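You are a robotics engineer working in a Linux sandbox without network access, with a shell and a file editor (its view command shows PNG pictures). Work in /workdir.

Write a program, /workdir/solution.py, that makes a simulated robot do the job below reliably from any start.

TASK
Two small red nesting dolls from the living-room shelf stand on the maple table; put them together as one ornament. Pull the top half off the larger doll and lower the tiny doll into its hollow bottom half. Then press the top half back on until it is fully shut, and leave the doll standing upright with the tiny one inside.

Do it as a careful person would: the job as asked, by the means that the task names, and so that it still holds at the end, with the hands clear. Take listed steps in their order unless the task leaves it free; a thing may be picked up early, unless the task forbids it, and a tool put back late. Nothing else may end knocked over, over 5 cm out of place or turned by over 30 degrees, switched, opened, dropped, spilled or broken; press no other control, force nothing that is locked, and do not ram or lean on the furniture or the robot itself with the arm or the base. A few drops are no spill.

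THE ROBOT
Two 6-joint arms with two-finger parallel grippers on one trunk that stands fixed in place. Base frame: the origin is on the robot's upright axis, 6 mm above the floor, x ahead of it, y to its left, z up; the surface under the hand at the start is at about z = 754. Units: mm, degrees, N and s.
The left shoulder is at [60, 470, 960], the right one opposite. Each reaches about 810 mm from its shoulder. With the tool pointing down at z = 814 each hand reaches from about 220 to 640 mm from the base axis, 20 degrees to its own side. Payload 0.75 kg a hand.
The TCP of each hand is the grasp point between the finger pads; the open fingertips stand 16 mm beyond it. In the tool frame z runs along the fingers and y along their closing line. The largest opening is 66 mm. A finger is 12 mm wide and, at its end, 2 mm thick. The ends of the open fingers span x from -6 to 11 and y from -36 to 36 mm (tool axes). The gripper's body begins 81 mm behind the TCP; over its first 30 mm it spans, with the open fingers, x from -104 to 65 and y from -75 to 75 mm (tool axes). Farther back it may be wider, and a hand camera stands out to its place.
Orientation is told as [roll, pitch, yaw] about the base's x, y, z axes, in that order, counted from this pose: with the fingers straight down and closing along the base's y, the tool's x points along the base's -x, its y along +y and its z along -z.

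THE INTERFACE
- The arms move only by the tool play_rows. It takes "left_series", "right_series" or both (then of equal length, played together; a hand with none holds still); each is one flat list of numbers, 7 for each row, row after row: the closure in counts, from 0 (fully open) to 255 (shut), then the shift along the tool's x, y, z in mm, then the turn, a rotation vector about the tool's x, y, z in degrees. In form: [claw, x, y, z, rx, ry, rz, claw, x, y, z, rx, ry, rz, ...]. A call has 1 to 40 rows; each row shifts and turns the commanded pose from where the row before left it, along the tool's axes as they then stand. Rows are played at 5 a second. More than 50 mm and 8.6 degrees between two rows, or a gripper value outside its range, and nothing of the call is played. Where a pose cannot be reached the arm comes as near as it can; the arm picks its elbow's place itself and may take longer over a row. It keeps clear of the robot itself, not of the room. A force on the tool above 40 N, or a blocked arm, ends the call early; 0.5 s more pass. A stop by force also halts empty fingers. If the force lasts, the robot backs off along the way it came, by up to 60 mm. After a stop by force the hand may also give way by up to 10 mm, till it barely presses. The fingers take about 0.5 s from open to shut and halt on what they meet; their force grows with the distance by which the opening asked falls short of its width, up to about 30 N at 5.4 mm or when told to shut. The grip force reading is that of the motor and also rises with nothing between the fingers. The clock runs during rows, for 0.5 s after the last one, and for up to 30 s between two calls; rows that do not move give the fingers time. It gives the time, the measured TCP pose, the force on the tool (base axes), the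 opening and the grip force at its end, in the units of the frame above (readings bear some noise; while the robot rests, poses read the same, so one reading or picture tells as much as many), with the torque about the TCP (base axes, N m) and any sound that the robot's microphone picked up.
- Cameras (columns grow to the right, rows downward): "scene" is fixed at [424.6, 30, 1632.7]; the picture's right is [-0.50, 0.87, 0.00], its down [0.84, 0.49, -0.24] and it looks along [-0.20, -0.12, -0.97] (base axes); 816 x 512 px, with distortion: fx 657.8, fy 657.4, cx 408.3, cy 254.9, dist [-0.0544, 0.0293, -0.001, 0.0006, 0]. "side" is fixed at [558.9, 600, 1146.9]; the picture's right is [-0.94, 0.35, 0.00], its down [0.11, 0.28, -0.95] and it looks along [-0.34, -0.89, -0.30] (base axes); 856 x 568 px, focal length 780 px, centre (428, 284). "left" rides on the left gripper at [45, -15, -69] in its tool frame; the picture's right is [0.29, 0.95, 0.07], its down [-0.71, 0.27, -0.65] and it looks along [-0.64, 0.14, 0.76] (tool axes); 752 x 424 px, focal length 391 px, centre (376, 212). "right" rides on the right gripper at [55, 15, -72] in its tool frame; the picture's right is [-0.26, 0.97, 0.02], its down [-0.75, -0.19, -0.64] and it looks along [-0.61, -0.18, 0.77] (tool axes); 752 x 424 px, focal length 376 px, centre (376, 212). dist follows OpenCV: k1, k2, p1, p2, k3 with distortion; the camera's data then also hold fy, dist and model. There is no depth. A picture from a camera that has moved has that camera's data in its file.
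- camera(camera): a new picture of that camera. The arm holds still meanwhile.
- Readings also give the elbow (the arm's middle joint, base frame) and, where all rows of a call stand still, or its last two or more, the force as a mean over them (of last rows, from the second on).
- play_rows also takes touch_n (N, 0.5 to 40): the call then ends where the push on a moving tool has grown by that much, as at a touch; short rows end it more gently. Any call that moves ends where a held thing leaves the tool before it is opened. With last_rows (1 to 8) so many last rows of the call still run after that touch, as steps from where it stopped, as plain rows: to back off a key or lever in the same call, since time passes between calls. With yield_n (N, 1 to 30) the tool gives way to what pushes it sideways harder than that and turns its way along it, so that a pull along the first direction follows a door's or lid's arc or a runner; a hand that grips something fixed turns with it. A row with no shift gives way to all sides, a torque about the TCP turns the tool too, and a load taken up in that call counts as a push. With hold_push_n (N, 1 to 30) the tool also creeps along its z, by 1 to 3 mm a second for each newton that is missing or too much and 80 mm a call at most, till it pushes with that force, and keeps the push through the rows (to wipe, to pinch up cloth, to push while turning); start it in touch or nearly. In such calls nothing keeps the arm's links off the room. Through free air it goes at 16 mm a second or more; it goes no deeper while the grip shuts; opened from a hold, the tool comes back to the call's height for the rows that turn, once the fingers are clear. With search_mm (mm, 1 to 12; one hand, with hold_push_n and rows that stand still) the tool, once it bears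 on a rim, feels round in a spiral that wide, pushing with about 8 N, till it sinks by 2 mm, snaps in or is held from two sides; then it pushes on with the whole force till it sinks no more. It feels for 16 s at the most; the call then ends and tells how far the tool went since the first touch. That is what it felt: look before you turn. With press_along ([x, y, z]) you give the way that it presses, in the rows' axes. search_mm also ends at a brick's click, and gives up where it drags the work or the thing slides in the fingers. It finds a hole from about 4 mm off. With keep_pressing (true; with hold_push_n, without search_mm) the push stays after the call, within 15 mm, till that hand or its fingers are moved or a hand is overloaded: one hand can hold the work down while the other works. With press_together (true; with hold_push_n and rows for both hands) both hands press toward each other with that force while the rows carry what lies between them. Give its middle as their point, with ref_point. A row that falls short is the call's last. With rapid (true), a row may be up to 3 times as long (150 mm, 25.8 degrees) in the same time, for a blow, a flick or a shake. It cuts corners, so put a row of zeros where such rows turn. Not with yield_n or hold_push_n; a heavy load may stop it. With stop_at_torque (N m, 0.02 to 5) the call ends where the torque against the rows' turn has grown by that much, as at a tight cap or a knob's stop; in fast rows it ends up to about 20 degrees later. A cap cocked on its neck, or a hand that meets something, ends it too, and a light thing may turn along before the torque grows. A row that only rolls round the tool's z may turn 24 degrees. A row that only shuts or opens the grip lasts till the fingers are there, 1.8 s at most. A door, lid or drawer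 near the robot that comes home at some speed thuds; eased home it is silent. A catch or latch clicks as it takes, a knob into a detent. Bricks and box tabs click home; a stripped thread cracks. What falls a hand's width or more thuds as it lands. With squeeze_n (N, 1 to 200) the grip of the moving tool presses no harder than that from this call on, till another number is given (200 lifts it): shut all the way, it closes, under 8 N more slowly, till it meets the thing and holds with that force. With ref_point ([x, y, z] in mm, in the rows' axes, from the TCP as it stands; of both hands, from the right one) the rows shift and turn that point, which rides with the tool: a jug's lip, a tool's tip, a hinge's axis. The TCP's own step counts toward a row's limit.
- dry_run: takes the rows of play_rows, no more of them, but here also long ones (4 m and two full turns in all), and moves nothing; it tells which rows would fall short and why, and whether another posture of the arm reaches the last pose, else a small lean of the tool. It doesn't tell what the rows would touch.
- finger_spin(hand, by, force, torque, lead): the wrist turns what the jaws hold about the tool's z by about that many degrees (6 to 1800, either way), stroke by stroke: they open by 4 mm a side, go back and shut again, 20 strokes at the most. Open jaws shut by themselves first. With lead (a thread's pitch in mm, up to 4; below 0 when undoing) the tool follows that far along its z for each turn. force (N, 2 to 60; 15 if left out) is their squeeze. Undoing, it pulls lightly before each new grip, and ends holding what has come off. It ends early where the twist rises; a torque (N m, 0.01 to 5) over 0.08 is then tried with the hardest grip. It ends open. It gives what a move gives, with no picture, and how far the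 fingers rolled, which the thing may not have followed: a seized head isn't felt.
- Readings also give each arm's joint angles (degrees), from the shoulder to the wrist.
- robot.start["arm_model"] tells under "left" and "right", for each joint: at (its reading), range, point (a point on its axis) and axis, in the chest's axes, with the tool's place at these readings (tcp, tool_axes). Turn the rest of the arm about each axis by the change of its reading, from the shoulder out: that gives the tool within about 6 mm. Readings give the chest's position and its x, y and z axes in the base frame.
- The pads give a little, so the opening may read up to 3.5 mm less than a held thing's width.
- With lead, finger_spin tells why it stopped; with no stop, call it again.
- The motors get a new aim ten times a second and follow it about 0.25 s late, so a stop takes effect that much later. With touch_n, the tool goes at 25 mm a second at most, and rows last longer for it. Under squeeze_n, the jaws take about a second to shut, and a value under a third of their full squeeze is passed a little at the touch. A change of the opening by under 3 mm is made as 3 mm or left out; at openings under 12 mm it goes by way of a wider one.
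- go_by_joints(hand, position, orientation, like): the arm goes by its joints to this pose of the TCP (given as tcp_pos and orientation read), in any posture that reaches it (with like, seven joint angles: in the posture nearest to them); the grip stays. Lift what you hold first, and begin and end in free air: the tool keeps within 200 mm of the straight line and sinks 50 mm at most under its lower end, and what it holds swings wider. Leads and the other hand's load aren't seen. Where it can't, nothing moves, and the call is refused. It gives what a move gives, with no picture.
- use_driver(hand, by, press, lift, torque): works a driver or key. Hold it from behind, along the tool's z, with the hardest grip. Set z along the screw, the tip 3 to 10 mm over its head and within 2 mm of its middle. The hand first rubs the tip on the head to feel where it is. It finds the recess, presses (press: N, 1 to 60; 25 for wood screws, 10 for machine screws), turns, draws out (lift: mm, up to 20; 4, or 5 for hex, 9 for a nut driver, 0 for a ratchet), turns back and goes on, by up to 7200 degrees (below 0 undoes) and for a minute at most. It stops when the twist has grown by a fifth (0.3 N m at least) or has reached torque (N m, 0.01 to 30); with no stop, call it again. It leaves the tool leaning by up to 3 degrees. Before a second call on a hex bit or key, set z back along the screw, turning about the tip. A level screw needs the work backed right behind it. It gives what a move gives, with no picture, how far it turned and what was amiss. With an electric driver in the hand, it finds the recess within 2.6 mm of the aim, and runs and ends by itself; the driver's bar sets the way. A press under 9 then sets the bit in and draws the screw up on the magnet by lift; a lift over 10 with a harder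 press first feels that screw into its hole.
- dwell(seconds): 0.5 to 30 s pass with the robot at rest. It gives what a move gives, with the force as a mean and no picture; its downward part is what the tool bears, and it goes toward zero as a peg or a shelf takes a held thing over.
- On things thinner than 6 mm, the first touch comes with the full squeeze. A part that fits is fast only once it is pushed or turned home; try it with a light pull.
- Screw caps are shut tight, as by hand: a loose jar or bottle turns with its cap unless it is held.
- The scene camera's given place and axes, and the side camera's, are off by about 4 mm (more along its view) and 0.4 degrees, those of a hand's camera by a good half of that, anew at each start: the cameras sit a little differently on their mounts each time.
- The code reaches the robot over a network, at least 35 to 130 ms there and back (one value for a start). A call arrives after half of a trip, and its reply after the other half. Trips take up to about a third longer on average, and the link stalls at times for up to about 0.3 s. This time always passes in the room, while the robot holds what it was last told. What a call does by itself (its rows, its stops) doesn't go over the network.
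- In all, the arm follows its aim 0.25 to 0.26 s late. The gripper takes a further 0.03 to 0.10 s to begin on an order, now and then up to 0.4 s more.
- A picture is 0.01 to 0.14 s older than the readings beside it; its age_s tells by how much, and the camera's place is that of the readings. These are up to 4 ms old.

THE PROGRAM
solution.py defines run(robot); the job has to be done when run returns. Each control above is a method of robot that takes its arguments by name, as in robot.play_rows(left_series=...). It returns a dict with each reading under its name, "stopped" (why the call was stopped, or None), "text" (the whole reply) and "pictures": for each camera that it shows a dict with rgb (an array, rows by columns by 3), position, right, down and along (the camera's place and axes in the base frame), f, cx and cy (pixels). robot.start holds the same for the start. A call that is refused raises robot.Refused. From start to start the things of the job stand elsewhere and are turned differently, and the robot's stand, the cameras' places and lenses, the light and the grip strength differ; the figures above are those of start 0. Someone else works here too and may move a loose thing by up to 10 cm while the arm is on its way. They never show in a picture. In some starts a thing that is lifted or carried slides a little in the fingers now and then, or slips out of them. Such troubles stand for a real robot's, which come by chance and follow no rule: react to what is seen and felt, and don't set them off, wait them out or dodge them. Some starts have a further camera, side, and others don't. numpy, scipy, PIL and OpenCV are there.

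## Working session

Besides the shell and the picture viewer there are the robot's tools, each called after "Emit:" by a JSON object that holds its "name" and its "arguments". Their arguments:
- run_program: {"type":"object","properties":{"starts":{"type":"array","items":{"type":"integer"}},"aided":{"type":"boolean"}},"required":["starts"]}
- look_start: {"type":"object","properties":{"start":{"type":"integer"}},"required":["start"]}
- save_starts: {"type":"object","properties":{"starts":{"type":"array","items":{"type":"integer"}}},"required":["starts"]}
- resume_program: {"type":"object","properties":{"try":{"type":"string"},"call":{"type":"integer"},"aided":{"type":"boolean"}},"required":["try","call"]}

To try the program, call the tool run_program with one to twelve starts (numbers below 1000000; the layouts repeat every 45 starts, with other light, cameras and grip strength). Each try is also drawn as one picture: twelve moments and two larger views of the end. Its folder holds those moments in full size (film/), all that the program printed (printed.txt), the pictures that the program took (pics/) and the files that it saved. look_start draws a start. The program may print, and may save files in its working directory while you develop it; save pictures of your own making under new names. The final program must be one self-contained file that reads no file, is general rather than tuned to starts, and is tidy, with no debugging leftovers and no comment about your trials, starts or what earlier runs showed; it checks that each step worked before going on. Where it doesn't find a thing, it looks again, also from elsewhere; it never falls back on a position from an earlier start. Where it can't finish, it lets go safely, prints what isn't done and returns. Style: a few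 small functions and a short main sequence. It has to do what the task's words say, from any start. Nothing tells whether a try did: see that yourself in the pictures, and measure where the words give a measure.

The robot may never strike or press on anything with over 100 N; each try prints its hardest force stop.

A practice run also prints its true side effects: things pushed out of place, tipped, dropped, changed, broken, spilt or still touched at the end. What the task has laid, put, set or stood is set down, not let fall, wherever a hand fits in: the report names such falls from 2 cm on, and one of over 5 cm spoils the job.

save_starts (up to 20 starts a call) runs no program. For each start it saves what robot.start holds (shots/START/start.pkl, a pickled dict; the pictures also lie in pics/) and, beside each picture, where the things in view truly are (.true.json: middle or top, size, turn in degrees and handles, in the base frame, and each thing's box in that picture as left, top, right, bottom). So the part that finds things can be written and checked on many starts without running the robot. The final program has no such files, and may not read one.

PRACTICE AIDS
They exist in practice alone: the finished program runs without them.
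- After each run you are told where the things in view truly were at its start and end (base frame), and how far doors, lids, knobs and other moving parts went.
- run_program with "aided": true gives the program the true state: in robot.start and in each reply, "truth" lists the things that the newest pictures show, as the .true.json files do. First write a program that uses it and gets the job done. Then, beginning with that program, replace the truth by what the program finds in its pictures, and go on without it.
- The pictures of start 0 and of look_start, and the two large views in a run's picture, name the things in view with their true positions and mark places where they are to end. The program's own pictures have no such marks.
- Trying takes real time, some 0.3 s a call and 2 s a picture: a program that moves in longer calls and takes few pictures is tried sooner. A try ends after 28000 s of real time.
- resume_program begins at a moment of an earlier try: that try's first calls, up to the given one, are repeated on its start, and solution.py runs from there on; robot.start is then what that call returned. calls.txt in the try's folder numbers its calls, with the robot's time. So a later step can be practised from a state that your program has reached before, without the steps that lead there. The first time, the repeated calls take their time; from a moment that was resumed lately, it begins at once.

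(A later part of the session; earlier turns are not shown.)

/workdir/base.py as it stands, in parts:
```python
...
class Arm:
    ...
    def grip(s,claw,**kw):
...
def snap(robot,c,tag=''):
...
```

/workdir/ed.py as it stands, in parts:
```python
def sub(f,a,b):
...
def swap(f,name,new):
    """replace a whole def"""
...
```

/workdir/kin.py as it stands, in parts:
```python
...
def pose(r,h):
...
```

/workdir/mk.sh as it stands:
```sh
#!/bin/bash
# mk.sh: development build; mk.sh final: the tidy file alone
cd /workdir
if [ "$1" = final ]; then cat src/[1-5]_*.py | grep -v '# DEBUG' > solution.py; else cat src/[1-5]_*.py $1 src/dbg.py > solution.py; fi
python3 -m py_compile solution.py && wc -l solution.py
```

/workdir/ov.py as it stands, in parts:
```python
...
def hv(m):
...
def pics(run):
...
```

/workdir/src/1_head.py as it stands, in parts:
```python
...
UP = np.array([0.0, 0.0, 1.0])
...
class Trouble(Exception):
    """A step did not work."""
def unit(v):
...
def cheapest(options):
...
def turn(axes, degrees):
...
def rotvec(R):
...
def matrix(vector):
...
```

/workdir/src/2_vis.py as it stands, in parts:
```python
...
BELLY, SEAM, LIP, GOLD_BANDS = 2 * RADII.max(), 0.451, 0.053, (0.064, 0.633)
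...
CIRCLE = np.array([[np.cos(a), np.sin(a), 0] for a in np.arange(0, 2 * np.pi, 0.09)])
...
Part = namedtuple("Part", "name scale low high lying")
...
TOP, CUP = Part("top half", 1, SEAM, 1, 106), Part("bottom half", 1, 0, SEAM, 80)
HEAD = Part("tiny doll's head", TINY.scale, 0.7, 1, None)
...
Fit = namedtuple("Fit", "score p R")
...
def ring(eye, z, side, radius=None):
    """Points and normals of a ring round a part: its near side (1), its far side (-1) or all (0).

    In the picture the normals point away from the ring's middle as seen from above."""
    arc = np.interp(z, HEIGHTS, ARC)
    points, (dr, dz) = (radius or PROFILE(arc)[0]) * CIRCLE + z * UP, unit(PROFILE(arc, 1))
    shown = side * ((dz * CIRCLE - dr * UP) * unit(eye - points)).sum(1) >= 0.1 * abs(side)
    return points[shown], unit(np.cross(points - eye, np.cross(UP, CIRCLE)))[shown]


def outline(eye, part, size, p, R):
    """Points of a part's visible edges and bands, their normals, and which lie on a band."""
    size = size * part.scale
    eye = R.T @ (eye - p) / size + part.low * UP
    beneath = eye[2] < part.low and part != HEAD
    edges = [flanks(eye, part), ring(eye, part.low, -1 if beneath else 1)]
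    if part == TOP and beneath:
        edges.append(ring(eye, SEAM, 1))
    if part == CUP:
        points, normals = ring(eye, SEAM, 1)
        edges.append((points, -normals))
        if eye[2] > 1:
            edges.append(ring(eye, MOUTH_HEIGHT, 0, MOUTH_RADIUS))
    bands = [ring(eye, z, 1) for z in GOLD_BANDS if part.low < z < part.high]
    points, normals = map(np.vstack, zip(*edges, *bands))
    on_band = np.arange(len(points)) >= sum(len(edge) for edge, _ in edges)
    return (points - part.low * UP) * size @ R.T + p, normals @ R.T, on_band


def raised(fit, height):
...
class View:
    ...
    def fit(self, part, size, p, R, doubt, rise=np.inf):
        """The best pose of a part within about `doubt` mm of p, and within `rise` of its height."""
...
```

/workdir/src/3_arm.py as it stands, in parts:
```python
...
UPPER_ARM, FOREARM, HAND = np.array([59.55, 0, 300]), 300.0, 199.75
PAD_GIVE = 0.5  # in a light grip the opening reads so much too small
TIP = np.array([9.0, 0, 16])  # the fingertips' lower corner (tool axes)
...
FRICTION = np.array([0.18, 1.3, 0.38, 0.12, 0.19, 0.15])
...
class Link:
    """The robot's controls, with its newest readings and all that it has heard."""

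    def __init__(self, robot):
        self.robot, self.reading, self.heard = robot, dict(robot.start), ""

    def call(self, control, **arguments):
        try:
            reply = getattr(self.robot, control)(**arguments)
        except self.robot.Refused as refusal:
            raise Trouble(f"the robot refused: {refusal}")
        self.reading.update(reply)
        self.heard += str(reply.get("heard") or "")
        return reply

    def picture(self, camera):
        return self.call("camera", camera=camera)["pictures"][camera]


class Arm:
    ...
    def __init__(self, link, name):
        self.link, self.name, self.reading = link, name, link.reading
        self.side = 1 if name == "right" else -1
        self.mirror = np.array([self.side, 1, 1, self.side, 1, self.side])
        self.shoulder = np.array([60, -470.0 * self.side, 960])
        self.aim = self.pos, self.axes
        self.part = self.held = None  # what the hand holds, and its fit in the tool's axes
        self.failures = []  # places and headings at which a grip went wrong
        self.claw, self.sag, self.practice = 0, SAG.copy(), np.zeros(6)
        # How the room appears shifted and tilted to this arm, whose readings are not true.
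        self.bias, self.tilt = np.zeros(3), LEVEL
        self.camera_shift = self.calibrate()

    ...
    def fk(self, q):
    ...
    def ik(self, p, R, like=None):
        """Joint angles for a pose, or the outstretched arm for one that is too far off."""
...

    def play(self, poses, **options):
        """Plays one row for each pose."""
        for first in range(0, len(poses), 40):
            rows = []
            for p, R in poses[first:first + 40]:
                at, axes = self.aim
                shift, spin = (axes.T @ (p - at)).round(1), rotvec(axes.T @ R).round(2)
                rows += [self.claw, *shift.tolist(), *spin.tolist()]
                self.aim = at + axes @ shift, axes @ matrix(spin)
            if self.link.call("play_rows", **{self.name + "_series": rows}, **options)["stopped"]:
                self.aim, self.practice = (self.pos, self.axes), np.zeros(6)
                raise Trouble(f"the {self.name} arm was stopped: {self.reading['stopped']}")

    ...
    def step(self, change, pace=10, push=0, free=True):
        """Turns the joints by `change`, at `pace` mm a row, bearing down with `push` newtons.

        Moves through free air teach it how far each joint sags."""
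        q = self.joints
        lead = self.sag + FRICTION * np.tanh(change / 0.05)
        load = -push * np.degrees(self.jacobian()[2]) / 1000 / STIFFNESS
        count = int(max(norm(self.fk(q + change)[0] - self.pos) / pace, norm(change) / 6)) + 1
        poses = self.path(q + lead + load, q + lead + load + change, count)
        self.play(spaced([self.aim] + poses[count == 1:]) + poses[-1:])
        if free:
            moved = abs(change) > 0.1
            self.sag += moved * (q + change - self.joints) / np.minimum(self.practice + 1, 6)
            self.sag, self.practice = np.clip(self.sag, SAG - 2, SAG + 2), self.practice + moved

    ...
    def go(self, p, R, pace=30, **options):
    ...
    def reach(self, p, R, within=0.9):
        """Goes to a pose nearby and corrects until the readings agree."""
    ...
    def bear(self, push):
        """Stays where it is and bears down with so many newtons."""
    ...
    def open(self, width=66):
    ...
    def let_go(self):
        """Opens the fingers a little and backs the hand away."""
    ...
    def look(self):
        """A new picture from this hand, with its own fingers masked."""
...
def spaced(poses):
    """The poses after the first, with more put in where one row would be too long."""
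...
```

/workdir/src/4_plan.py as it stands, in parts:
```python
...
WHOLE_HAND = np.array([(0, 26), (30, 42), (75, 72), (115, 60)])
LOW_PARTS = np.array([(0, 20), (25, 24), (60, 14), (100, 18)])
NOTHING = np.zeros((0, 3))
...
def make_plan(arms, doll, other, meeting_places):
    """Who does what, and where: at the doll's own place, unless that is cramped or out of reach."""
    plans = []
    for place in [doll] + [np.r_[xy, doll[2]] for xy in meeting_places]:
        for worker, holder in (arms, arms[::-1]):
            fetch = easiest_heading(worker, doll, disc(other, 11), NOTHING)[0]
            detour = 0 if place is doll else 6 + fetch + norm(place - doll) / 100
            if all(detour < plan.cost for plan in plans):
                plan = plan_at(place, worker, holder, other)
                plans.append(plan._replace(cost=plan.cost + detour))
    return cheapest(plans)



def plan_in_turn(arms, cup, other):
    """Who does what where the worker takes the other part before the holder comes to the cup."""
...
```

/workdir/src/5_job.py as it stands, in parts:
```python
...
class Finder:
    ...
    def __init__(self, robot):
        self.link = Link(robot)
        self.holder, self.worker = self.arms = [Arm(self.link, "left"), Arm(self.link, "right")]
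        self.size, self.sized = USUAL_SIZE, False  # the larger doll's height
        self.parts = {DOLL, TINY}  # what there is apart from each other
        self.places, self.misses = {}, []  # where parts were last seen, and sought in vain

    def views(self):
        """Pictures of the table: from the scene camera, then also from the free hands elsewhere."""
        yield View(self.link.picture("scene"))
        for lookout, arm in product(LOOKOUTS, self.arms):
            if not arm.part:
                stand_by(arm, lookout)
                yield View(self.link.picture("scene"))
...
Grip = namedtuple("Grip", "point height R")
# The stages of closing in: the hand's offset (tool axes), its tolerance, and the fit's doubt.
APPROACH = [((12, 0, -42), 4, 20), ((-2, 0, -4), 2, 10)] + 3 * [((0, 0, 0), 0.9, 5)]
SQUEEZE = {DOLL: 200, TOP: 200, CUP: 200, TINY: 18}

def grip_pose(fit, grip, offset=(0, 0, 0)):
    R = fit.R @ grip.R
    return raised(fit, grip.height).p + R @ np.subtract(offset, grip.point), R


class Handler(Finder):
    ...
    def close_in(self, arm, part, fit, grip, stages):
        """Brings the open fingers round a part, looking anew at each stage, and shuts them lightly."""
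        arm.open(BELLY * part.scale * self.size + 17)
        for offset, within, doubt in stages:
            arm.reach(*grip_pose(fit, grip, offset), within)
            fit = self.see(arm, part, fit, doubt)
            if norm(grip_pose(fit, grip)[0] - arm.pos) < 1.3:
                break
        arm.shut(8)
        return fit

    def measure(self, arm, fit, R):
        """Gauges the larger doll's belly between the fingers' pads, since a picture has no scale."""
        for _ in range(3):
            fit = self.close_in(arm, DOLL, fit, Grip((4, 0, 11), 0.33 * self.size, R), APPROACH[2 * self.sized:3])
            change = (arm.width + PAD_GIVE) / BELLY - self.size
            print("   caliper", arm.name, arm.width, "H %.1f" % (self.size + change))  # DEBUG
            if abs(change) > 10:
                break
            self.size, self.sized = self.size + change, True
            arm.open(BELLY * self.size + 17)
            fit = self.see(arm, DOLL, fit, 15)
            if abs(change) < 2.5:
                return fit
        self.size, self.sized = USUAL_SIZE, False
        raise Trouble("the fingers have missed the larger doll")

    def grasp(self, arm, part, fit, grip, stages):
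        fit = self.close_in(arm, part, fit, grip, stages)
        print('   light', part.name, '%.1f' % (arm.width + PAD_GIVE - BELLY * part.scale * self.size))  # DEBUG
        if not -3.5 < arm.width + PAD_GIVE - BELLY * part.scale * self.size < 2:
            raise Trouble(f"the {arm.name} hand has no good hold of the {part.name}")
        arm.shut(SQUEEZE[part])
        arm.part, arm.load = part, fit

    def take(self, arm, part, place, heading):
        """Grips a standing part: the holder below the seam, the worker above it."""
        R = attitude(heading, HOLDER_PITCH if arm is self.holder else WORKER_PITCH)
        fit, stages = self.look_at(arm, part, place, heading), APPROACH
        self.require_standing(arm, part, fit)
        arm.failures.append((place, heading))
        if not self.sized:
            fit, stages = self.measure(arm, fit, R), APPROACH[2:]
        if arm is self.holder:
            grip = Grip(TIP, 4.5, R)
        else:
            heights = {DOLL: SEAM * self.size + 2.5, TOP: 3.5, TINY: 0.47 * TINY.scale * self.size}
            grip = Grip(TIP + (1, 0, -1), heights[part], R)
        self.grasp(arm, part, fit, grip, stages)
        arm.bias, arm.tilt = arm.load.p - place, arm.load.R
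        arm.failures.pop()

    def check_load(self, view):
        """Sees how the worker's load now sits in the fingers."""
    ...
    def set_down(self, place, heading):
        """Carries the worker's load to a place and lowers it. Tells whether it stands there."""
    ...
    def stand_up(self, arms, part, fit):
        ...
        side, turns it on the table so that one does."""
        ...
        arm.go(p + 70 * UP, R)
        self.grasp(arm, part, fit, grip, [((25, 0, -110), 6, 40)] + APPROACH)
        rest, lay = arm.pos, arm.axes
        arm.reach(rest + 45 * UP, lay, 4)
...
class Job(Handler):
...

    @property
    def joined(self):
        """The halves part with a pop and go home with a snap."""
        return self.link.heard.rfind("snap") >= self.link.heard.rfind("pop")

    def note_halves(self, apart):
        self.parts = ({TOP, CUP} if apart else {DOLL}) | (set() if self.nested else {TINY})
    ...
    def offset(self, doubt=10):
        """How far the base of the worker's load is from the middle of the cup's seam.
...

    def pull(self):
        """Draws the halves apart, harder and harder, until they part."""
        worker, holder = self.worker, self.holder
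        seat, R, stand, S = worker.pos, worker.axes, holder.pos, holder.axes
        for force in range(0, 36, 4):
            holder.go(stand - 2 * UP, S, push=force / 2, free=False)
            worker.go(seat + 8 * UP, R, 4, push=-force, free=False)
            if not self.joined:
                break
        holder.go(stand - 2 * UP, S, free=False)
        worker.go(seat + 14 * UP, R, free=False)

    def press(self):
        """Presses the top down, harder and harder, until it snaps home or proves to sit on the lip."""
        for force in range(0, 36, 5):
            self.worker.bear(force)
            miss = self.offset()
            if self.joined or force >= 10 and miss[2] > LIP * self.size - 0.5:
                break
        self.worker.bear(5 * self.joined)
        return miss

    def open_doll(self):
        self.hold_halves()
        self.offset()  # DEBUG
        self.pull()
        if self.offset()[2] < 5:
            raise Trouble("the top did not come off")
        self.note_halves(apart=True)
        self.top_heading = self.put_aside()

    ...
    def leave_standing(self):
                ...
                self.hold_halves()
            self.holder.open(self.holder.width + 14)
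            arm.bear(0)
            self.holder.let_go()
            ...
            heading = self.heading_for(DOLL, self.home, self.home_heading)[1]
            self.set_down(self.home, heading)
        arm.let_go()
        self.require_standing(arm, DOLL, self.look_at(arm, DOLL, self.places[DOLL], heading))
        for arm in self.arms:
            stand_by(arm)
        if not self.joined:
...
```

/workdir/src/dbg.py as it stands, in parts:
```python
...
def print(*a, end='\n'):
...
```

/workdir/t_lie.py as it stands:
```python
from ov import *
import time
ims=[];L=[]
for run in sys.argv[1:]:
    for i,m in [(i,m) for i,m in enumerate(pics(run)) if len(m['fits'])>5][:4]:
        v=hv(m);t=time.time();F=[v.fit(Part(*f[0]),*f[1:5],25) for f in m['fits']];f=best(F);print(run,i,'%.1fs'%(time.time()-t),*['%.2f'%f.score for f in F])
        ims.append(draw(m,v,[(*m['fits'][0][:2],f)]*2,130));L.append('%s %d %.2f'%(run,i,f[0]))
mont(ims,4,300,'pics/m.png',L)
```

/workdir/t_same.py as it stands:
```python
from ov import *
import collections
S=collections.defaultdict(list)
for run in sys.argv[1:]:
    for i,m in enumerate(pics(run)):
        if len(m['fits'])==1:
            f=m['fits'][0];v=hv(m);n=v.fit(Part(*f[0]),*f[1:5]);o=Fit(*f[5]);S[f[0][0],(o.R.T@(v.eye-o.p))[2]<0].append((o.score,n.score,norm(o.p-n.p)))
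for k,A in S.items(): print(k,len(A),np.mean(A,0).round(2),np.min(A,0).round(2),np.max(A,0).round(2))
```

View /workdir/pics/m.png

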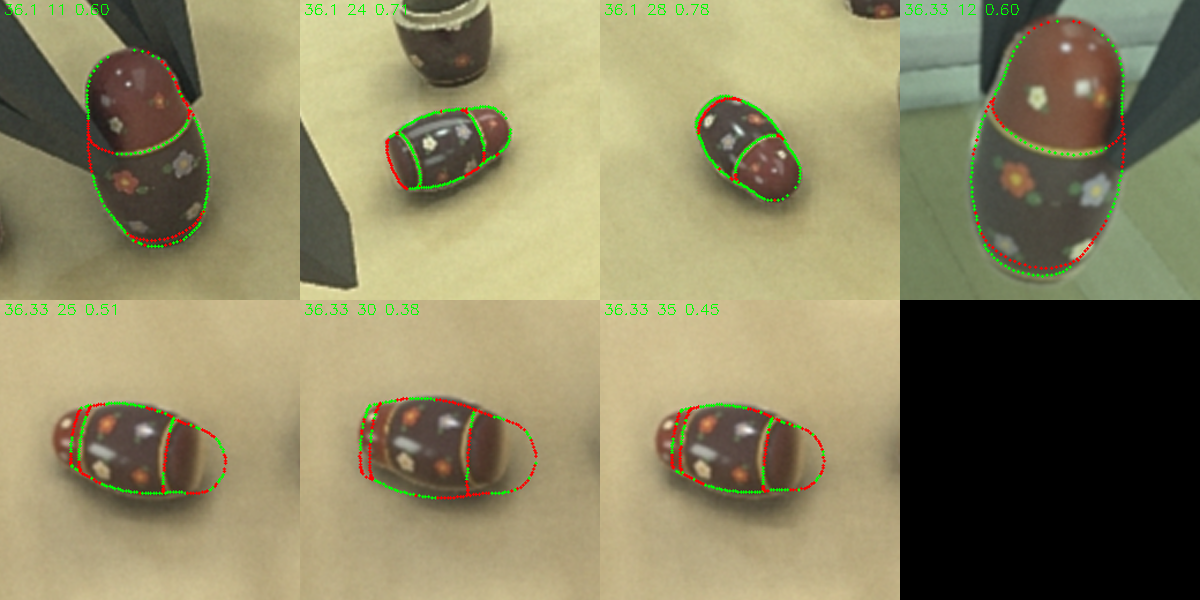

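```bash
cd /workdir && python3 - <<'E'
from ed import *
sub(2,"    return points[shown], unit(np.cross(points - eye, np.cross(UP, CIRCLE)))[shown]","    return points[shown], (side or 1) * unit(np.cross(points - eye, np.cross(UP, CIRCLE)))[shown]")
sub(2,'''or all (0).

    In the picture the normals point away from the ring's middle as seen from above."""''','''or all (0).

    The normals of a side point toward the part's base, and those of a whole ring outward."""''')
E
python3 t_lie.py 36.1 36.33; python3 t_same.py 36.0 36.7 35.8
cat > t_far.py <<'E'
# the holder's fit of the load: depth scatter against the truth, old and new
from ov import *
for run in sys.argv[1:]:
    A=[]
    for i,m in enumerate(pics(run)):
        T={x['name'][:3]:x for x in m['truth'] or [] if 'doll' in x['name']}
        if len(m['fits'])==1 and m['fits'][0][0][0] in ('top half','tiny doll'):
            f=m['fits'][0];v=hv(m);o=Fit(*f[5]);k='top' if f[0][0]=='top half' else 'sma'
            if (o.R.T@(v.eye-o.p))[2]<5 and k in T:
                n=v.fit(Part(*f[0]),*f[1:5]);true=np.array(T[k]['centre'])-(0.327 if k=='sma' else .2745)*f[1]*UP;s=unit(o.p-v.eye)
                if norm(true[:2]-T['sec']['centre'][:2])<15: A.append((o.score,n.score,*(o.p-true),*(n.p-true),*s))
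    A=np.array(A);r=[]
    for j in (0,1):
        e=A[:,2+3*j:5+3*j];ok=A[:,j]>.35;e=e-np.median(e[ok],0);d=(e*A[:,8:]).sum(1)[ok];r.append('score %.2f ok %d/%d depth rms %.1f max %.1f'%(A[:,j].mean(),ok.sum(),len(A),d.std(),abs(d).max()))
    print(run,' | '.join(r))
E
python3 t_far.py 34.3 35.0 35.4 35.8 35.39 36.0 36.7
```

```text
36.1 11 6.2s 0.60 0.30 0.34 0.44 0.47 0.25 0.25 0.37 0.29 0.41 0.39 0.28 0.28
36.1 24 6.2s 0.05 0.38 0.52 0.53 0.44 0.54 0.35 0.44 0.31 0.88 0.87 0.41 0.49
36.1 28 6.0s 0.27 0.32 0.37 0.53 0.49 0.43 0.28 0.34 0.34 0.43 0.78 0.78 0.29
36.33 12 6.2s 0.60 0.32 0.29 0.28 0.34 0.47 0.21 0.20 0.22 0.30 0.36 0.36 0.23
36.33 25 6.1s 0.36 0.23 0.42 0.38 0.86 0.86 0.32 0.30 0.29 0.06 0.35 0.51 0.46
36.33 30 6.1s 0.23 0.37 0.39 0.35 0.82 0.83 0.27 0.23 0.33 0.00 0.37 0.41 0.45
36.33 35 6.0s 0.27 0.42 0.35 0.39 0.83 0.84 0.27 0.19 0.42 0.36 0.34 0.45 0.50
('larger doll', np.False_) 35 [0.73 0.73 0.  ] [0.52 0.52 0.  ] [0.9 0.9 0. ]
('top half', np.False_) 54 [0.8  0.8  0.02] [0.37 0.37 0.  ] [0.97 0.97 0.78]
('top half', np.True_) 56 [0.41 0.45 3.19] [0. 0. 0.] [ 0.66  0.73 16.49]
('tiny doll', np.False_) 11 [0.83 0.83 0.  ] [0.77 0.77 0.  ] [0.89 0.89 0.  ]
('tiny doll', np.True_) 12 [0.56 0.58 1.96] [0.52 0.43 0.73] [0.67 0.77 2.85]
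("tiny doll's head", np.True_) 3 [0.6 0.6 0. ] [0.58 0.58 0.  ] [0.63 0.63 0.  ]
34.3 score 0.52 ok 13/13 depth rms 1.2 max 2.4 | score 0.52 ok 13/13 depth rms 3.2 max 11.5
35.0 score 0.58 ok 13/13 depth rms 0.9 max 1.9 | score 0.54 ok 13/13 depth rms 1.5 max 4.4
35.4 score 0.58 ok 9/9 depth rms 1.7 max 2.8 | score 0.61 ok 9/9 depth rms 0.5 max 1.3
35.8 score 0.47 ok 15/15 depth rms 3.6 max 6.9 | score 0.54 ok 15/15 depth rms 0.4 max 0.8
35.39 score 0.51 ok 23/23 depth rms 1.3 max 3.0 | score 0.53 ok 23/23 depth rms 1.6 max 6.3
36.0 score 0.58 ok 14/14 depth rms 1.6 max 3.0 | score 0.56 ok 14/14 depth rms 1.3 max 3.5
36.7 score 0.42 ok 23/27 depth rms 1.9 max 6.8 | score 0.49 ok 27/27 depth rms 1.2 max 3.9
```

```bash
cd /workdir && python3 - <<'E'
from ed import *
sub(2,"    beneath = eye[2] < part.low and part != HEAD\n","    beneath = eye[2] < {TOP: 0.15, HEAD: -9}.get(part, 0)\n")
# link
sub(3,'''    """The robot's controls, with its newest readings and all that it has heard."""

    def __init__(self, robot):
        self.robot, self.reading, self.heard = robot, dict(robot.start), ""
''','''    """The robot's controls, with its newest readings and the poses that the hands were told."""

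    def __init__(self, robot, listener):
        self.robot, self.listener = robot, listener
        self.reading, self.aims = dict(robot.start), {}
''')
sub(3,'''        self.heard += str(reply.get("heard") or "")
''','''        self.listener(str(reply.get("heard")))
        if reply.get("stopped"):
            self.aims = {hand: aim for hand, aim in self.aims.items()
                         if f"{hand}_series" not in arguments and f"{hand} hand" not in reply["stopped"]}
            raise Trouble(reply["stopped"])
''')
sub(3,"        self.aim = self.pos, self.axes\n","")
sub(3,'''    @property
    def width(self):''','''    @property
    def aim(self):
        return self.link.aims.get(self.name) or (self.pos, self.axes)

    @property
    def width(self):''')
swap(3,'play','''
    def play(self, poses, **options):
        """Plays one row for each pose."""
        for first in range(0, len(poses), 40):
            (at, axes), rows = self.aim, []
            for p, R in poses[first:first + 40]:
                shift, spin = (axes.T @ (p - at)).round(1), rotvec(axes.T @ R).round(2)
                rows += [self.claw, *shift.tolist(), *spin.tolist()]
                at, axes = at + axes @ shift, axes @ matrix(spin)
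            self.link.call("play_rows", **{self.name + "_series": rows}, **options)
            self.link.aims[self.name] = at, axes
''')
sub(3,'''        self.play(spaced([self.aim] + poses[count == 1:]) + poses[-1:])
''','''        if count > 4:  # on a long way the shoulder may turn back, and its friction with it
            postures = np.array([self.ik(*pose) for pose in poses])
            way = np.tanh(np.gradient(postures[:, 1]) / 0.1)
            postures[:, 1] += self.sag[1] + FRICTION[1] * way - lead[1]
            poses = [self.fk(posture) for posture in postures]
        self.play(spaced([self.aim] + poses[count == 1:]) + poses[-1:])
''')
sub(3,"PAD_GIVE = 0.5","PAD_GIVE = 0.8")
sub(4,"LOW_PARTS = np.array([(0, 20), (25, 24), (60, 14), (100, 18)])","LOW_PARTS = np.array([(0, 22), (25, 26), (60, 14), (100, 18)])")
sub(4,"    return cheapest(plans)\n\n\n\n","    return cheapest(plans)\n\n\n")
sub(5,'''        self.link = Link(robot)
''','''        self.link = Link(robot, self.listen)
''')
sub(5,'''        self.places, self.misses = {}, []  # where parts were last seen, and sought in vain
''','''        self.places, self.misses = {}, []  # where parts were last seen, and sought in vain
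        self.joined = True  # whether the top is fast on the cup

    def listen(self, sounds):
        """The halves part with a pop and go home with a snap, though either may go unheard."""
        if "pop" in sounds or "snap" in sounds:
            self.joined = sounds.rfind("snap") > sounds.rfind("pop")
''')
sub(5,'''    @property
    def joined(self):
        """The halves part with a pop and go home with a snap."""
        return self.link.heard.rfind("snap") >= self.link.heard.rfind("pop")

''','')
sub(5,'''# The stages of closing in: the hand's offset (tool axes), its tolerance, and the fit's doubt.
APPROACH = [((12, 0, -42), 4, 20), ((-2, 0, -4), 2, 10)] + 3 * [((0, 0, 0), 0.9, 5)]''','''# The stages of closing in: the hand's offset (tool axes) and lean, its tolerance, the fit's doubt.
APPROACH = [((12, 0, -45), 13, 4, 20), ((-2, 0, -4), 0, 2, 10)] + 3 * [((0, 0, 0), 0, 0.9, 5)]''')
swap(5,'grip_pose','''
def grip_pose(fit, grip, offset=(0, 0, 0), lean=0):
    R = fit.R @ grip.R @ turn("y", lean)
    return raised(fit, grip.height).p + R @ np.subtract(offset, grip.point), R
''')
sub(5,'''        for offset, within, doubt in stages:
            arm.reach(*grip_pose(fit, grip, offset), within)''','''        for offset, lean, within, doubt in stages:
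            arm.reach(*grip_pose(fit, grip, offset, lean), within)''')
sub(5,"[((25, 0, -110), 6, 40)] + APPROACH)","[((25, 0, -110), 0, 6, 40), ((12, 0, -45), 0, 4, 20)] + APPROACH[1:])")
sub(5,"Grip((4, 0, 11), 0.33","Grip((4, 0, 10), 0.33")
sub(5,"if abs(change) < 2.5:","if abs(change) < 1.4:")
sub(5,"grip = Grip(TIP, 4.5, R)","grip = Grip(TIP - (0, 0, 0.7), 0.3 * self.size - 10.3, R)")
sub(5,"if not -3.5 < arm.width + PAD_GIVE - BELLY * part.scale * self.size < 2:","if not -3 < arm.width + PAD_GIVE - BELLY * part.scale * self.size < 2:")
swap(5,'pull','''
    def pull(self):
        """Draws the halves apart, harder and harder, until they are seen to part."""
        seat, R = self.worker.pos, self.worker.axes
        for force in range(0, 30, 4):
            self.holder.bear(force / 2)
            self.worker.go(seat + 12 * UP, R, 4, push=-force, free=False)
            if force:
                self.holder.bear(0)
            if self.offset()[2] > 4:
                self.joined = False
                return
        raise Trouble("the top did not come off")

    def crack(self):
        view, part = self.worker.look(), self.worker.part
        crack = view.crack(self.size, raised(self.check_load(view), (SEAM - part.low) * self.size))
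        print("   crack %.2f" % crack)  # DEBUG
        return crack
''')
swap(5,'press','''
    def press(self):
        """Presses the top down, harder and harder, until it is home or proves to sit on the lip."""
        for force in range(0, 26, 5):
            self.worker.bear(force)
            miss = self.offset()
            if force >= 10 and not self.joined:
                self.joined = miss[2] < 1.8 and self.crack() < 0.008 * force
            if self.joined or force >= 10 and miss[2] > LIP * self.size - 0.5:
                break
        self.worker.bear(5 * self.joined)
        return miss

    def require_shut(self):
        if not self.joined or self.crack() > 0.3:
            self.joined = False
            raise Trouble("the top has come loose again")
''')
sub(5,'''        if self.offset()[2] < 5:
            raise Trouble("the top did not come off")
''','')
sub(5,'''            self.holder.open(self.holder.width + 14)
''','''            self.require_shut()
            self.holder.open(self.holder.width + 14)
''')
sub(5,'''            self.set_down(self.home, heading)
        arm.let_go()
''','''            self.set_down(self.home, heading)
        if arm.part:
            self.require_shut()
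        arm.let_go()
''')
E
./mk.sh; python3 t_far.py 34.3 35.0 35.4 35.8 35.39 36.0 36.7 | sed 's/ score[^|]*|//'; python3 t_plan.py 2>&1 | tail -50 | cut -c1-100 | awk '{printf "%s ; ", $0}' | sed 's/  */ /g'
```

```text
1205 solution.py
34.3 score 0.54 ok 13/13 depth rms 0.8 max 1.6
35.0 score 0.59 ok 13/13 depth rms 0.8 max 1.5
35.4 score 0.60 ok 9/9 depth rms 1.2 max 3.8
35.8 score 0.53 ok 15/15 depth rms 1.7 max 6.6
35.39 score 0.53 ok 23/23 depth rms 1.0 max 2.9
36.0 score 0.58 ok 14/14 depth rms 0.6 max 1.7
36.7 score 0.46 ok 26/27 depth rms 1.1 max 3.6
Traceback (most recent call last): ; File "/workdir/t_plan.py", line 4, in <module> ; Rb.start=kin.load(0);arms=[Arm(Rb,'left'),Arm(Rb,'right')] ; ~~~^^^^^^^^^^^ ; File "<string>", line 47, in __init__ ; AttributeError: type object 'Rb' has no attribute 'reading' ; 
```

Emit:
{"name": "run_program", "arguments": {"starts": [1,8,33,21], "aided": true}}

```text
start 1: the program ran to its end; ended at 369 s after 281 calls; force stops 0; side effects: none; picture: runs/040_start1/film.png
truly, at the start (base frame, mm): second smallest nesting doll middle [508.0, -58.0, 773.0], turned 72.0 degrees; smallest nesting doll middle [468.0, -21.0, 777.0], turned -59.0 degrees; top of the second smallest nesting doll middle [508.0, -58.0, 798.0], turned 72.0 degrees; poetry book middle [613.0, -391.0, 794.0], turned 46.0 degrees; travel book middle [613.0, -391.0, 773.0], turned 59.0 degrees
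truly, at the end (base frame, mm): second smallest nesting doll middle [510.0, -59.0, 773.0], turned 67.0 degrees; smallest nesting doll middle [511.0, -61.0, 781.0], turned -56.0 degrees; top of the second smallest nesting doll middle [510.0, -59.0, 798.0], turned 72.0 degrees; poetry book middle [613.0, -391.0, 794.0], turned 46.0 degrees; travel book middle [613.0, -391.0, 773.0], turned 59.0 degrees
the right hand has no good hold of the larger doll; pop 171.6; snap 334.8; done

start 8: the program ran to its end; ended at 473 s after 375 calls; force stops 3, the hardest at 40 N; side effects: nesting doll is still touched; picture: runs/040_start8/film.png
truly, at the start (base frame, mm): second smallest nesting doll middle [439.0, -27.0, 768.0], turned 79.0 degrees; smallest nesting doll middle [306.0, -121.0, 773.0], turned 137.0 degrees; top of the second smallest nesting doll middle [439.0, -27.0, 796.0], turned 79.0 degrees; poetry book middle [563.0, -354.0, 787.0], turned 102.0 degrees; travel book middle [563.0, -354.0, 766.0], turned 115.0 degrees; tea timer middle [692.0, 147.0, 816.0], turned 87.0 degrees; tumbler middle [633.0, 266.0, 800.0], turned 124.0 degrees
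truly, at the end (base frame, mm): second smallest nesting doll middle [491.0, 22.0, 769.0], turned 95.0 degrees; smallest nesting doll middle [491.0, 24.0, 777.0], turned 136.0 degrees; top of the second smallest nesting doll middle [492.0, 22.0, 796.0], turned 86.0 degrees; tea timer middle [692.0, 147.0, 816.0], turned 87.0 degrees; tumbler middle [633.0, 266.0, 800.0], turned 124.0 degrees; teaspoon middle [711.0, 297.0, 761.0], turned 106.0 degrees; poetry book middle [563.0, -354.0, 787.0], turned 102.0 degrees; travel book middle [563.0, -354.0, 766.0], turned 115.0 degrees; wooden tray middle [874.0, -79.0, 785.0], turned 86.0 degrees; mug middle [605.0, 411.0, 801.0], turned 175.0 degrees; sugar bowl middle [850.0, 246.0, 786.0], turned 141.0 degrees; sugar bowl lid middle [850.0, 246.0, 830.0], turned 141.0 degrees
p) (hand on the other arm); the right hand cannot get to [467.0 -10.0 801.0]; stopped in row 4 (right hand): the force on the tool passed its limit at 40 N (the readings are from after the stop) (hand on the other arm); the right hand cannot get to [484.0   5.0 801.0]; stopped in row 4 (right hand): the force on the tool passed its limit at 40 N (the readings are from after the stop) (hand on the other arm); not done

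start 33: the program ran to its end; ended at 557 s after 372 calls; force stops 0; side effects: nesting doll was pushed out of place; nesting doll is still touched; nesting doll/cap is still touched; picture: runs/040_start33/film.png
truly, at the start (base frame, mm): second smallest nesting doll middle [573.0, -672.0, 778.0], turned 48.0 degrees; smallest nesting doll middle [570.0, -616.0, 782.0], turned 149.0 degrees; poetry book middle [457.0, -1043.0, 796.0], turned 58.0 degrees; travel book middle [457.0, -1044.0, 775.0], turned 71.0 degrees
truly, at the end (base frame, mm): second smallest nesting doll middle [494.0, -85.0, 773.0], turned 125.0 degrees; smallest nesting doll middle [493.0, -78.0, 779.0], turned 150.0 degrees; top of the second smallest nesting doll middle [500.0, -88.0, 827.0], turned -165.0 degrees
pop 102.5; the top half has slid in the right hand; neither hand sees the top half at the bottom half; neither hand sees the top half at the bottom half; neither hand sees the top half at the bottom half; neither hand sees the top half at the bottom half; neither hand sees the top half at the bottom half; not done

start 21: the program ran to its end; ended at 366 s after 276 calls; force stops 0; side effects: none; picture: runs/040_start21/film.png
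truly, at the start (base frame, mm): second smallest nesting doll middle [524.0, -723.0, 777.0], turned 52.0 degrees; smallest nesting doll middle [461.0, -798.0, 781.0], turned 155.0 degrees; top of the second smallest nesting doll middle [524.0, -723.0, 805.0], turned 52.0 degrees
truly, at the end (base frame, mm): second smallest nesting doll middle [530.0, -727.0, 777.0], turned 49.0 degrees; smallest nesting doll middle [532.0, -729.0, 785.0], turned 97.0 degrees
pop 34.9; snap 36.1; pop 111.7; snap 310.6; done
```

```bash
cd /workdir && python3 th.py 40; python3 ev.py 40 | uniq | head -40; grep -h 'crack' runs/040*/log.txt | tr -d '\n'
```

```text
1 (50.6, 51.2) caliper left 28.0 H 50.2 caliper left 28.6 H 51.2 | w 26.3 27.4 28.3 16.8 27.2
21 (59.9, 60.1) caliper right 32.8 H 58.5 caliper right 33.7 H 60.1 caliper right 33.7 H 60.1 | w 32.0 32.0 20.2 31.9
33 (59.9, 60.1) caliper right 32.8 H 58.5 caliper right 33.3 H 59.4 | w 31.9 32.2 19.6 31.9 31.6 32.2 32.2 31.4 31.6
8 (57.4, 58.4) caliper right 32.4 H 57.8 caliper right 32.6 H 58.2 | w 31.2 31.9 19.0 30.4
== 040_start1
  ! the right hand has no good hold of the larger doll
  ! done
== 040_start21
  ! done
== 040_start33
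  pic 44 sec [493 -85 771   3] -> [495 -84 772  30] | carry [ 504.8 -132.2 753.7] 75 47.8 ; hover 19 2.5
  pic 44 sma [495 -85 780   3] -> [492 -78 779  31] | carry [ 504.8 -132.2 753.7] 75 47.8 ; hover 19 2.5
  pic 44 top [ 501 -134  808    1] -> [497 -84 813  23] | carry [ 504.8 -132.2 753.7] 75 47.8 ; hover 19 2.5
  ! the top half has slid in the right hand
  pic 50 top [ 572 -690  836   23] -> [ 577 -679  779    0] | find top half ; take right top half [ 576.4 -670.8 760.0] 45
  ! neither hand sees the top half at the bottom half
  ! not done
== 040_start8
  ! neither hand sees the top half at the bottom half
  pic 72 sec [444 -22 769   2] -> [453 -14 768   0] | take right top half [436.8 -32.9 786.2] 75
  pic 72 top [444 -22 796   2] -> [453 -14 796   0] | take right top half [436.8 -32.9 786.2] 75
  ! stopped in row 4 (right hand): the force on the tool passed its limit at 40 N (the reading
  ! the right hand cannot get to [467.0 -10.0 801.0]
  ! stopped in row 4 (right hand): the force on the tool passed its limit at 40 N (the reading
  ! the right hand cannot get to [484.0   5.0 801.0]
  ! stopped in row 4 (right hand): the force on the tool passed its limit at 40 N (the reading
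  ! not done
   crack 0.14   crack 0.09   crack 0.29   crack 0.33   crack 0.09   crack 0.10   crack 0.38
```

```bash
cd /workdir && ./L 40.8 'bring 21' | sed 's/sma[^ ]* //; s/ \[[-0-9]* [-0-9]*\] / /g' | cut -c1-150 | head -24; ./L 40.8 'take right top half .4' 40 | grep -v 'fit top half 0.[0-4]'| sed 's/sma[^ ]* //' | cut -c1-120;  ./L 40.33 'bring 21' 20 | sed 's/sma[^ ]* //; s/ \[[-0-9]* [-0-9]*\] / /g' | cut -c1-150; ./L 40.1 | head -12
```

```text
 > bring 21
 > carry [455.9 -73.4 753.2] 75 47.2
 H [14.9 -44.6 18.9] 0.38 0.28 W [14.8 -49.0 13.5] 0.89 0.60 = [14.8 -49.0 13.6] sec[438,-27,770]/5 top[453,-71,813]/2
 > hover 19 2.5
 H [-1.3 6.4 27.0] 0.45 0.44 W [-7.9 0.8 20.5] 0.82 0.28 = [-0.7 4.6 27.2] sec[438,-27,770]/5 top[437,-21,821]/3
 H [-3.3 1.9 15.7] 0.50 0.40 W [-1.6 -1.0 13.7] 0.72 0.61 = [-2.0 -2.1 15.3] sec[438,-27,770]/5 top[436,-27,811]/1
 H [3.1 -4.1 22.2] 0.42 0.41 W [0.7 -0.8 17.0] 0.78 0.63 = [1.0 -0.7 19.3] sec[438,-27,770]/5 top[438,-26,814]/1
 > hover 5.6 0.8
 H [-0.9 3.5 19.0] 0.45 0.40 W [0.8 -0.8 17.0] 0.81 0.63 = [0.6 -1.2 18.6] sec[438,-27,770]/5 top[438,-26,814]/1
 H [-2.5 6.0 4.8] 0.48 0.44 W [-3.5 -3.1 4.8] 0.80 0.33 = [-0.8 1.5 5.0] sec[438,-27,770]/5 top[438,-25,800]/1
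 H [-1.6 4.3 6.0] 0.50 0.40 W [-2.7 -4.6 5.6] 0.80 0.39 = [-0.6 0.0 5.1] sec[438,-27,770]/5 top[438,-26,802]/0
 > press
 H [-0.1 -1.6 1.5] 0.50 0.44 W [-3.2 -5.4 5.0] 0.78 0.40 = [-0.8 0.2 2.0] sec[438,-27,770]/2 top[438,-27,799]/1
 H [-0.1 -1.8 1.2] 0.47 0.43 W [-3.1 -5.9 4.5] 0.78 0.43 = [-0.7 -0.1 1.6] sec[438,-27,770]/2 top[438,-27,798]/1
 H [-0.0 -2.4 0.6] 0.44 0.48 W [-1.8 -3.0 -4.3] 0.76 0.29 = [-0.6 -1.0 0.6] sec[437,-27,769]/2 top[437,-28,798]/1
 crack 0.38
 HEARD snap 221.2
neither hand sees the top half at the bottom half
 > recover
 > take right top half [436.8 -32.9 786.2] 75
stopped in row 4 (right hand): the force on the tool passed its limit at 40 N (the readings are from after the stop) (hand on the other arm); the comm
 > recover
 > take right top half [436.8 -32.9 786.2] 75
the right hand cannot get to [467.0 -10.0 801.0]
 > take right top half [436.8 -32.9 786.2] 75
 . r 238.8 [300.1 -279.1 987.6] w 66.0 F [2 3 2]
 . r 242.2 [433.5 -104.3 876.7] w 66.0 F [-10 -8 3]
 . pic 69 sec[438,-27,769]/2 top[438,-28,797]/2
 . fit top half 0.75 [437.6 -28.0 773.9] moved [-19.7 2.8 -9.0] tilt [0.6 2.3] H 58.2
 . fit top half 0.61 [441.2 -15.2 777.0] moved [-6.6 32.6 -23.3] tilt [-70.2 88.4] H 58.2
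 . r 248.5 [434.4 -103.6 876.3] w 51.0 F [-11 -9 1]
 . r 250.9 [429.8 -62.7 821.7] w 51.0 F [3 1 5]
 . r 251.9 [431.5 -61.1 826.2] w 51.0 F [0 -1 -9]
 . pic 70 sec[438,-27,769]/2 top[438,-28,797]/2
 . fit top half 0.77 [439.7 -29.7 777.5] moved [2.1 -1.7 3.6] tilt [1.0 2.4] H 58.2
 . r 255.3 [446.2 -40.2 804.1] w 50.8 F [1 -3 9]
 . r 256.3 [446.1 -40.2 804.1] w 50.8 F [-3 -8 9]
 . r 257.3 [446.1 -40.0 803.9] w 50.6 F [-6 -13 10]
 . r 258.3 [446.2 -39.9 803.8] w 50.4 F [5 -6 8]
 . r 259.3 [446.1 -39.9 803.7] w 50.2 F [10 0 2]
 . r 260.3 [445.9 -39.9 803.4] w 50.2 F [9 -3 2]
 . r 261.3 [445.8 -39.8 803.5] w 50.3 F [12 -1 0]
 . r 262.4 [445.7 -40.0 803.4] w 50.2 F [3 -7 5]
 . r 263.3 [445.6 -40.0 803.4] w 50.2 F [1 -12 8]
 . r 264.3 [445.7 -39.9 803.5] w 50.2 F [-5 -17 9]
 . pic 71 sec[444,-22,769]/2 top[444,-22,796]/2
 . fit top half 0.73 [448.7 -23.3 781.3] moved [9.0 6.4 3.8] tilt [1.0 1.3] H 58.2
 . r 266.0 [453.2 -33.5 803.0] w 50.4 F [-9 -24 15]
 . r 267.0 [453.5 -33.4 803.0] w 50.6 F [-9 -27 15]
 . r 268.0 [454.1 -32.9 802.8] w 50.4 F [-12 -26 13]
 . r 269.0 [454.3 -32.6 802.8] w 50.2 F [5 -15 12]
 . r 270.0 [454.3 -32.7 802.7] w 50.2 F [-7 -25 12]
 . r 271.1 [454.1 -32.8 802.5] w 50.2 F [-2 -21 9]
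 > bring 21
 > carry [504.8 -132.2 753.7] 75 47.8
 . r 207.1 [623.3 -685.2 821.4] w 31.9 F [21 -12 -9]
 . r 214.0 [498.9 -140.2 809.0] w 31.9 F [-12 -6 5]
 . pic 42 sec[493,-85,771]/3 top[501,-134,808]/1
 . pic 43 sec[493,-85,771]/3 top[501,-134,808]/1
 . fit top half 0.81 [500.2 -135.9 789.1] moved [0.8 0.4 0.1] tilt [-0.2 1.3] H 59.4
 . held [10.7 -0.5 17.4] [-0.1 -0.9] 31.9
 . fit bottom half 0.64 [497.5 -77.0 747.0] moved [5.1 8.9 -6.7] tilt [-0.4 0.7] H 59.4
 . fit top half 0.00 [499.5 -159.3 795.5] moved [0.0 0.0 0.0] tilt [0.2 0.7] H 59.4
 H [2.0 -58.9 15.2] 0.00 0.41 W [2.0 -59.2 14.8] 0.81 0.64 = [3.3 -56.3 13.6] sec[493,-85,771]/3 top[501,-134,808]/1
 . r 217.1 [495.0 -86.9 810.2] w 31.4 F [-13 -9 7]
 . r 218.1 [495.8 -85.0 812.6] w 31.4 F [-1 -1 -8]
 . r 219.1 [496.1 -84.2 814.1] w 31.4 F [-9 -6 2]
 . r 220.3 [496.4 -83.0 816.6] w 31.4 F [-2 0 -1]
 > hover 19 2.5
 . pic 44 sec[495,-84,772]/30 top[497,-84,813]/23
 . pic 45 sec[495,-84,772]/30 top[497,-84,813]/23
 . fit top half 0.34 [496.5 -79.0 793.6] moved [-1.1 -0.6 -3.1] tilt [2.4 3.1] H 59.4
the top half has slid in the right hand
 > find tiny doll larger doll
 survey [465 -24 15] [512 -62 24] tin [465 -24] lar [511 -62]
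 plan 4.5 left [511.7 -62.3 760.0] -75 75
 > take left larger doll [511.7 -62.3 760.0] -75
 caliper left 28.0 H 50.2
 caliper left 28.6 H 51.2
 light larger doll -1.4
 took H 51.2 w 26.3 bias [-6.4 3.6 -6.0]
 > take right larger doll [511.7 -62.3 760.0] 75
 light larger doll 2.2
the right hand has no good hold of the larger doll
 > recover
```

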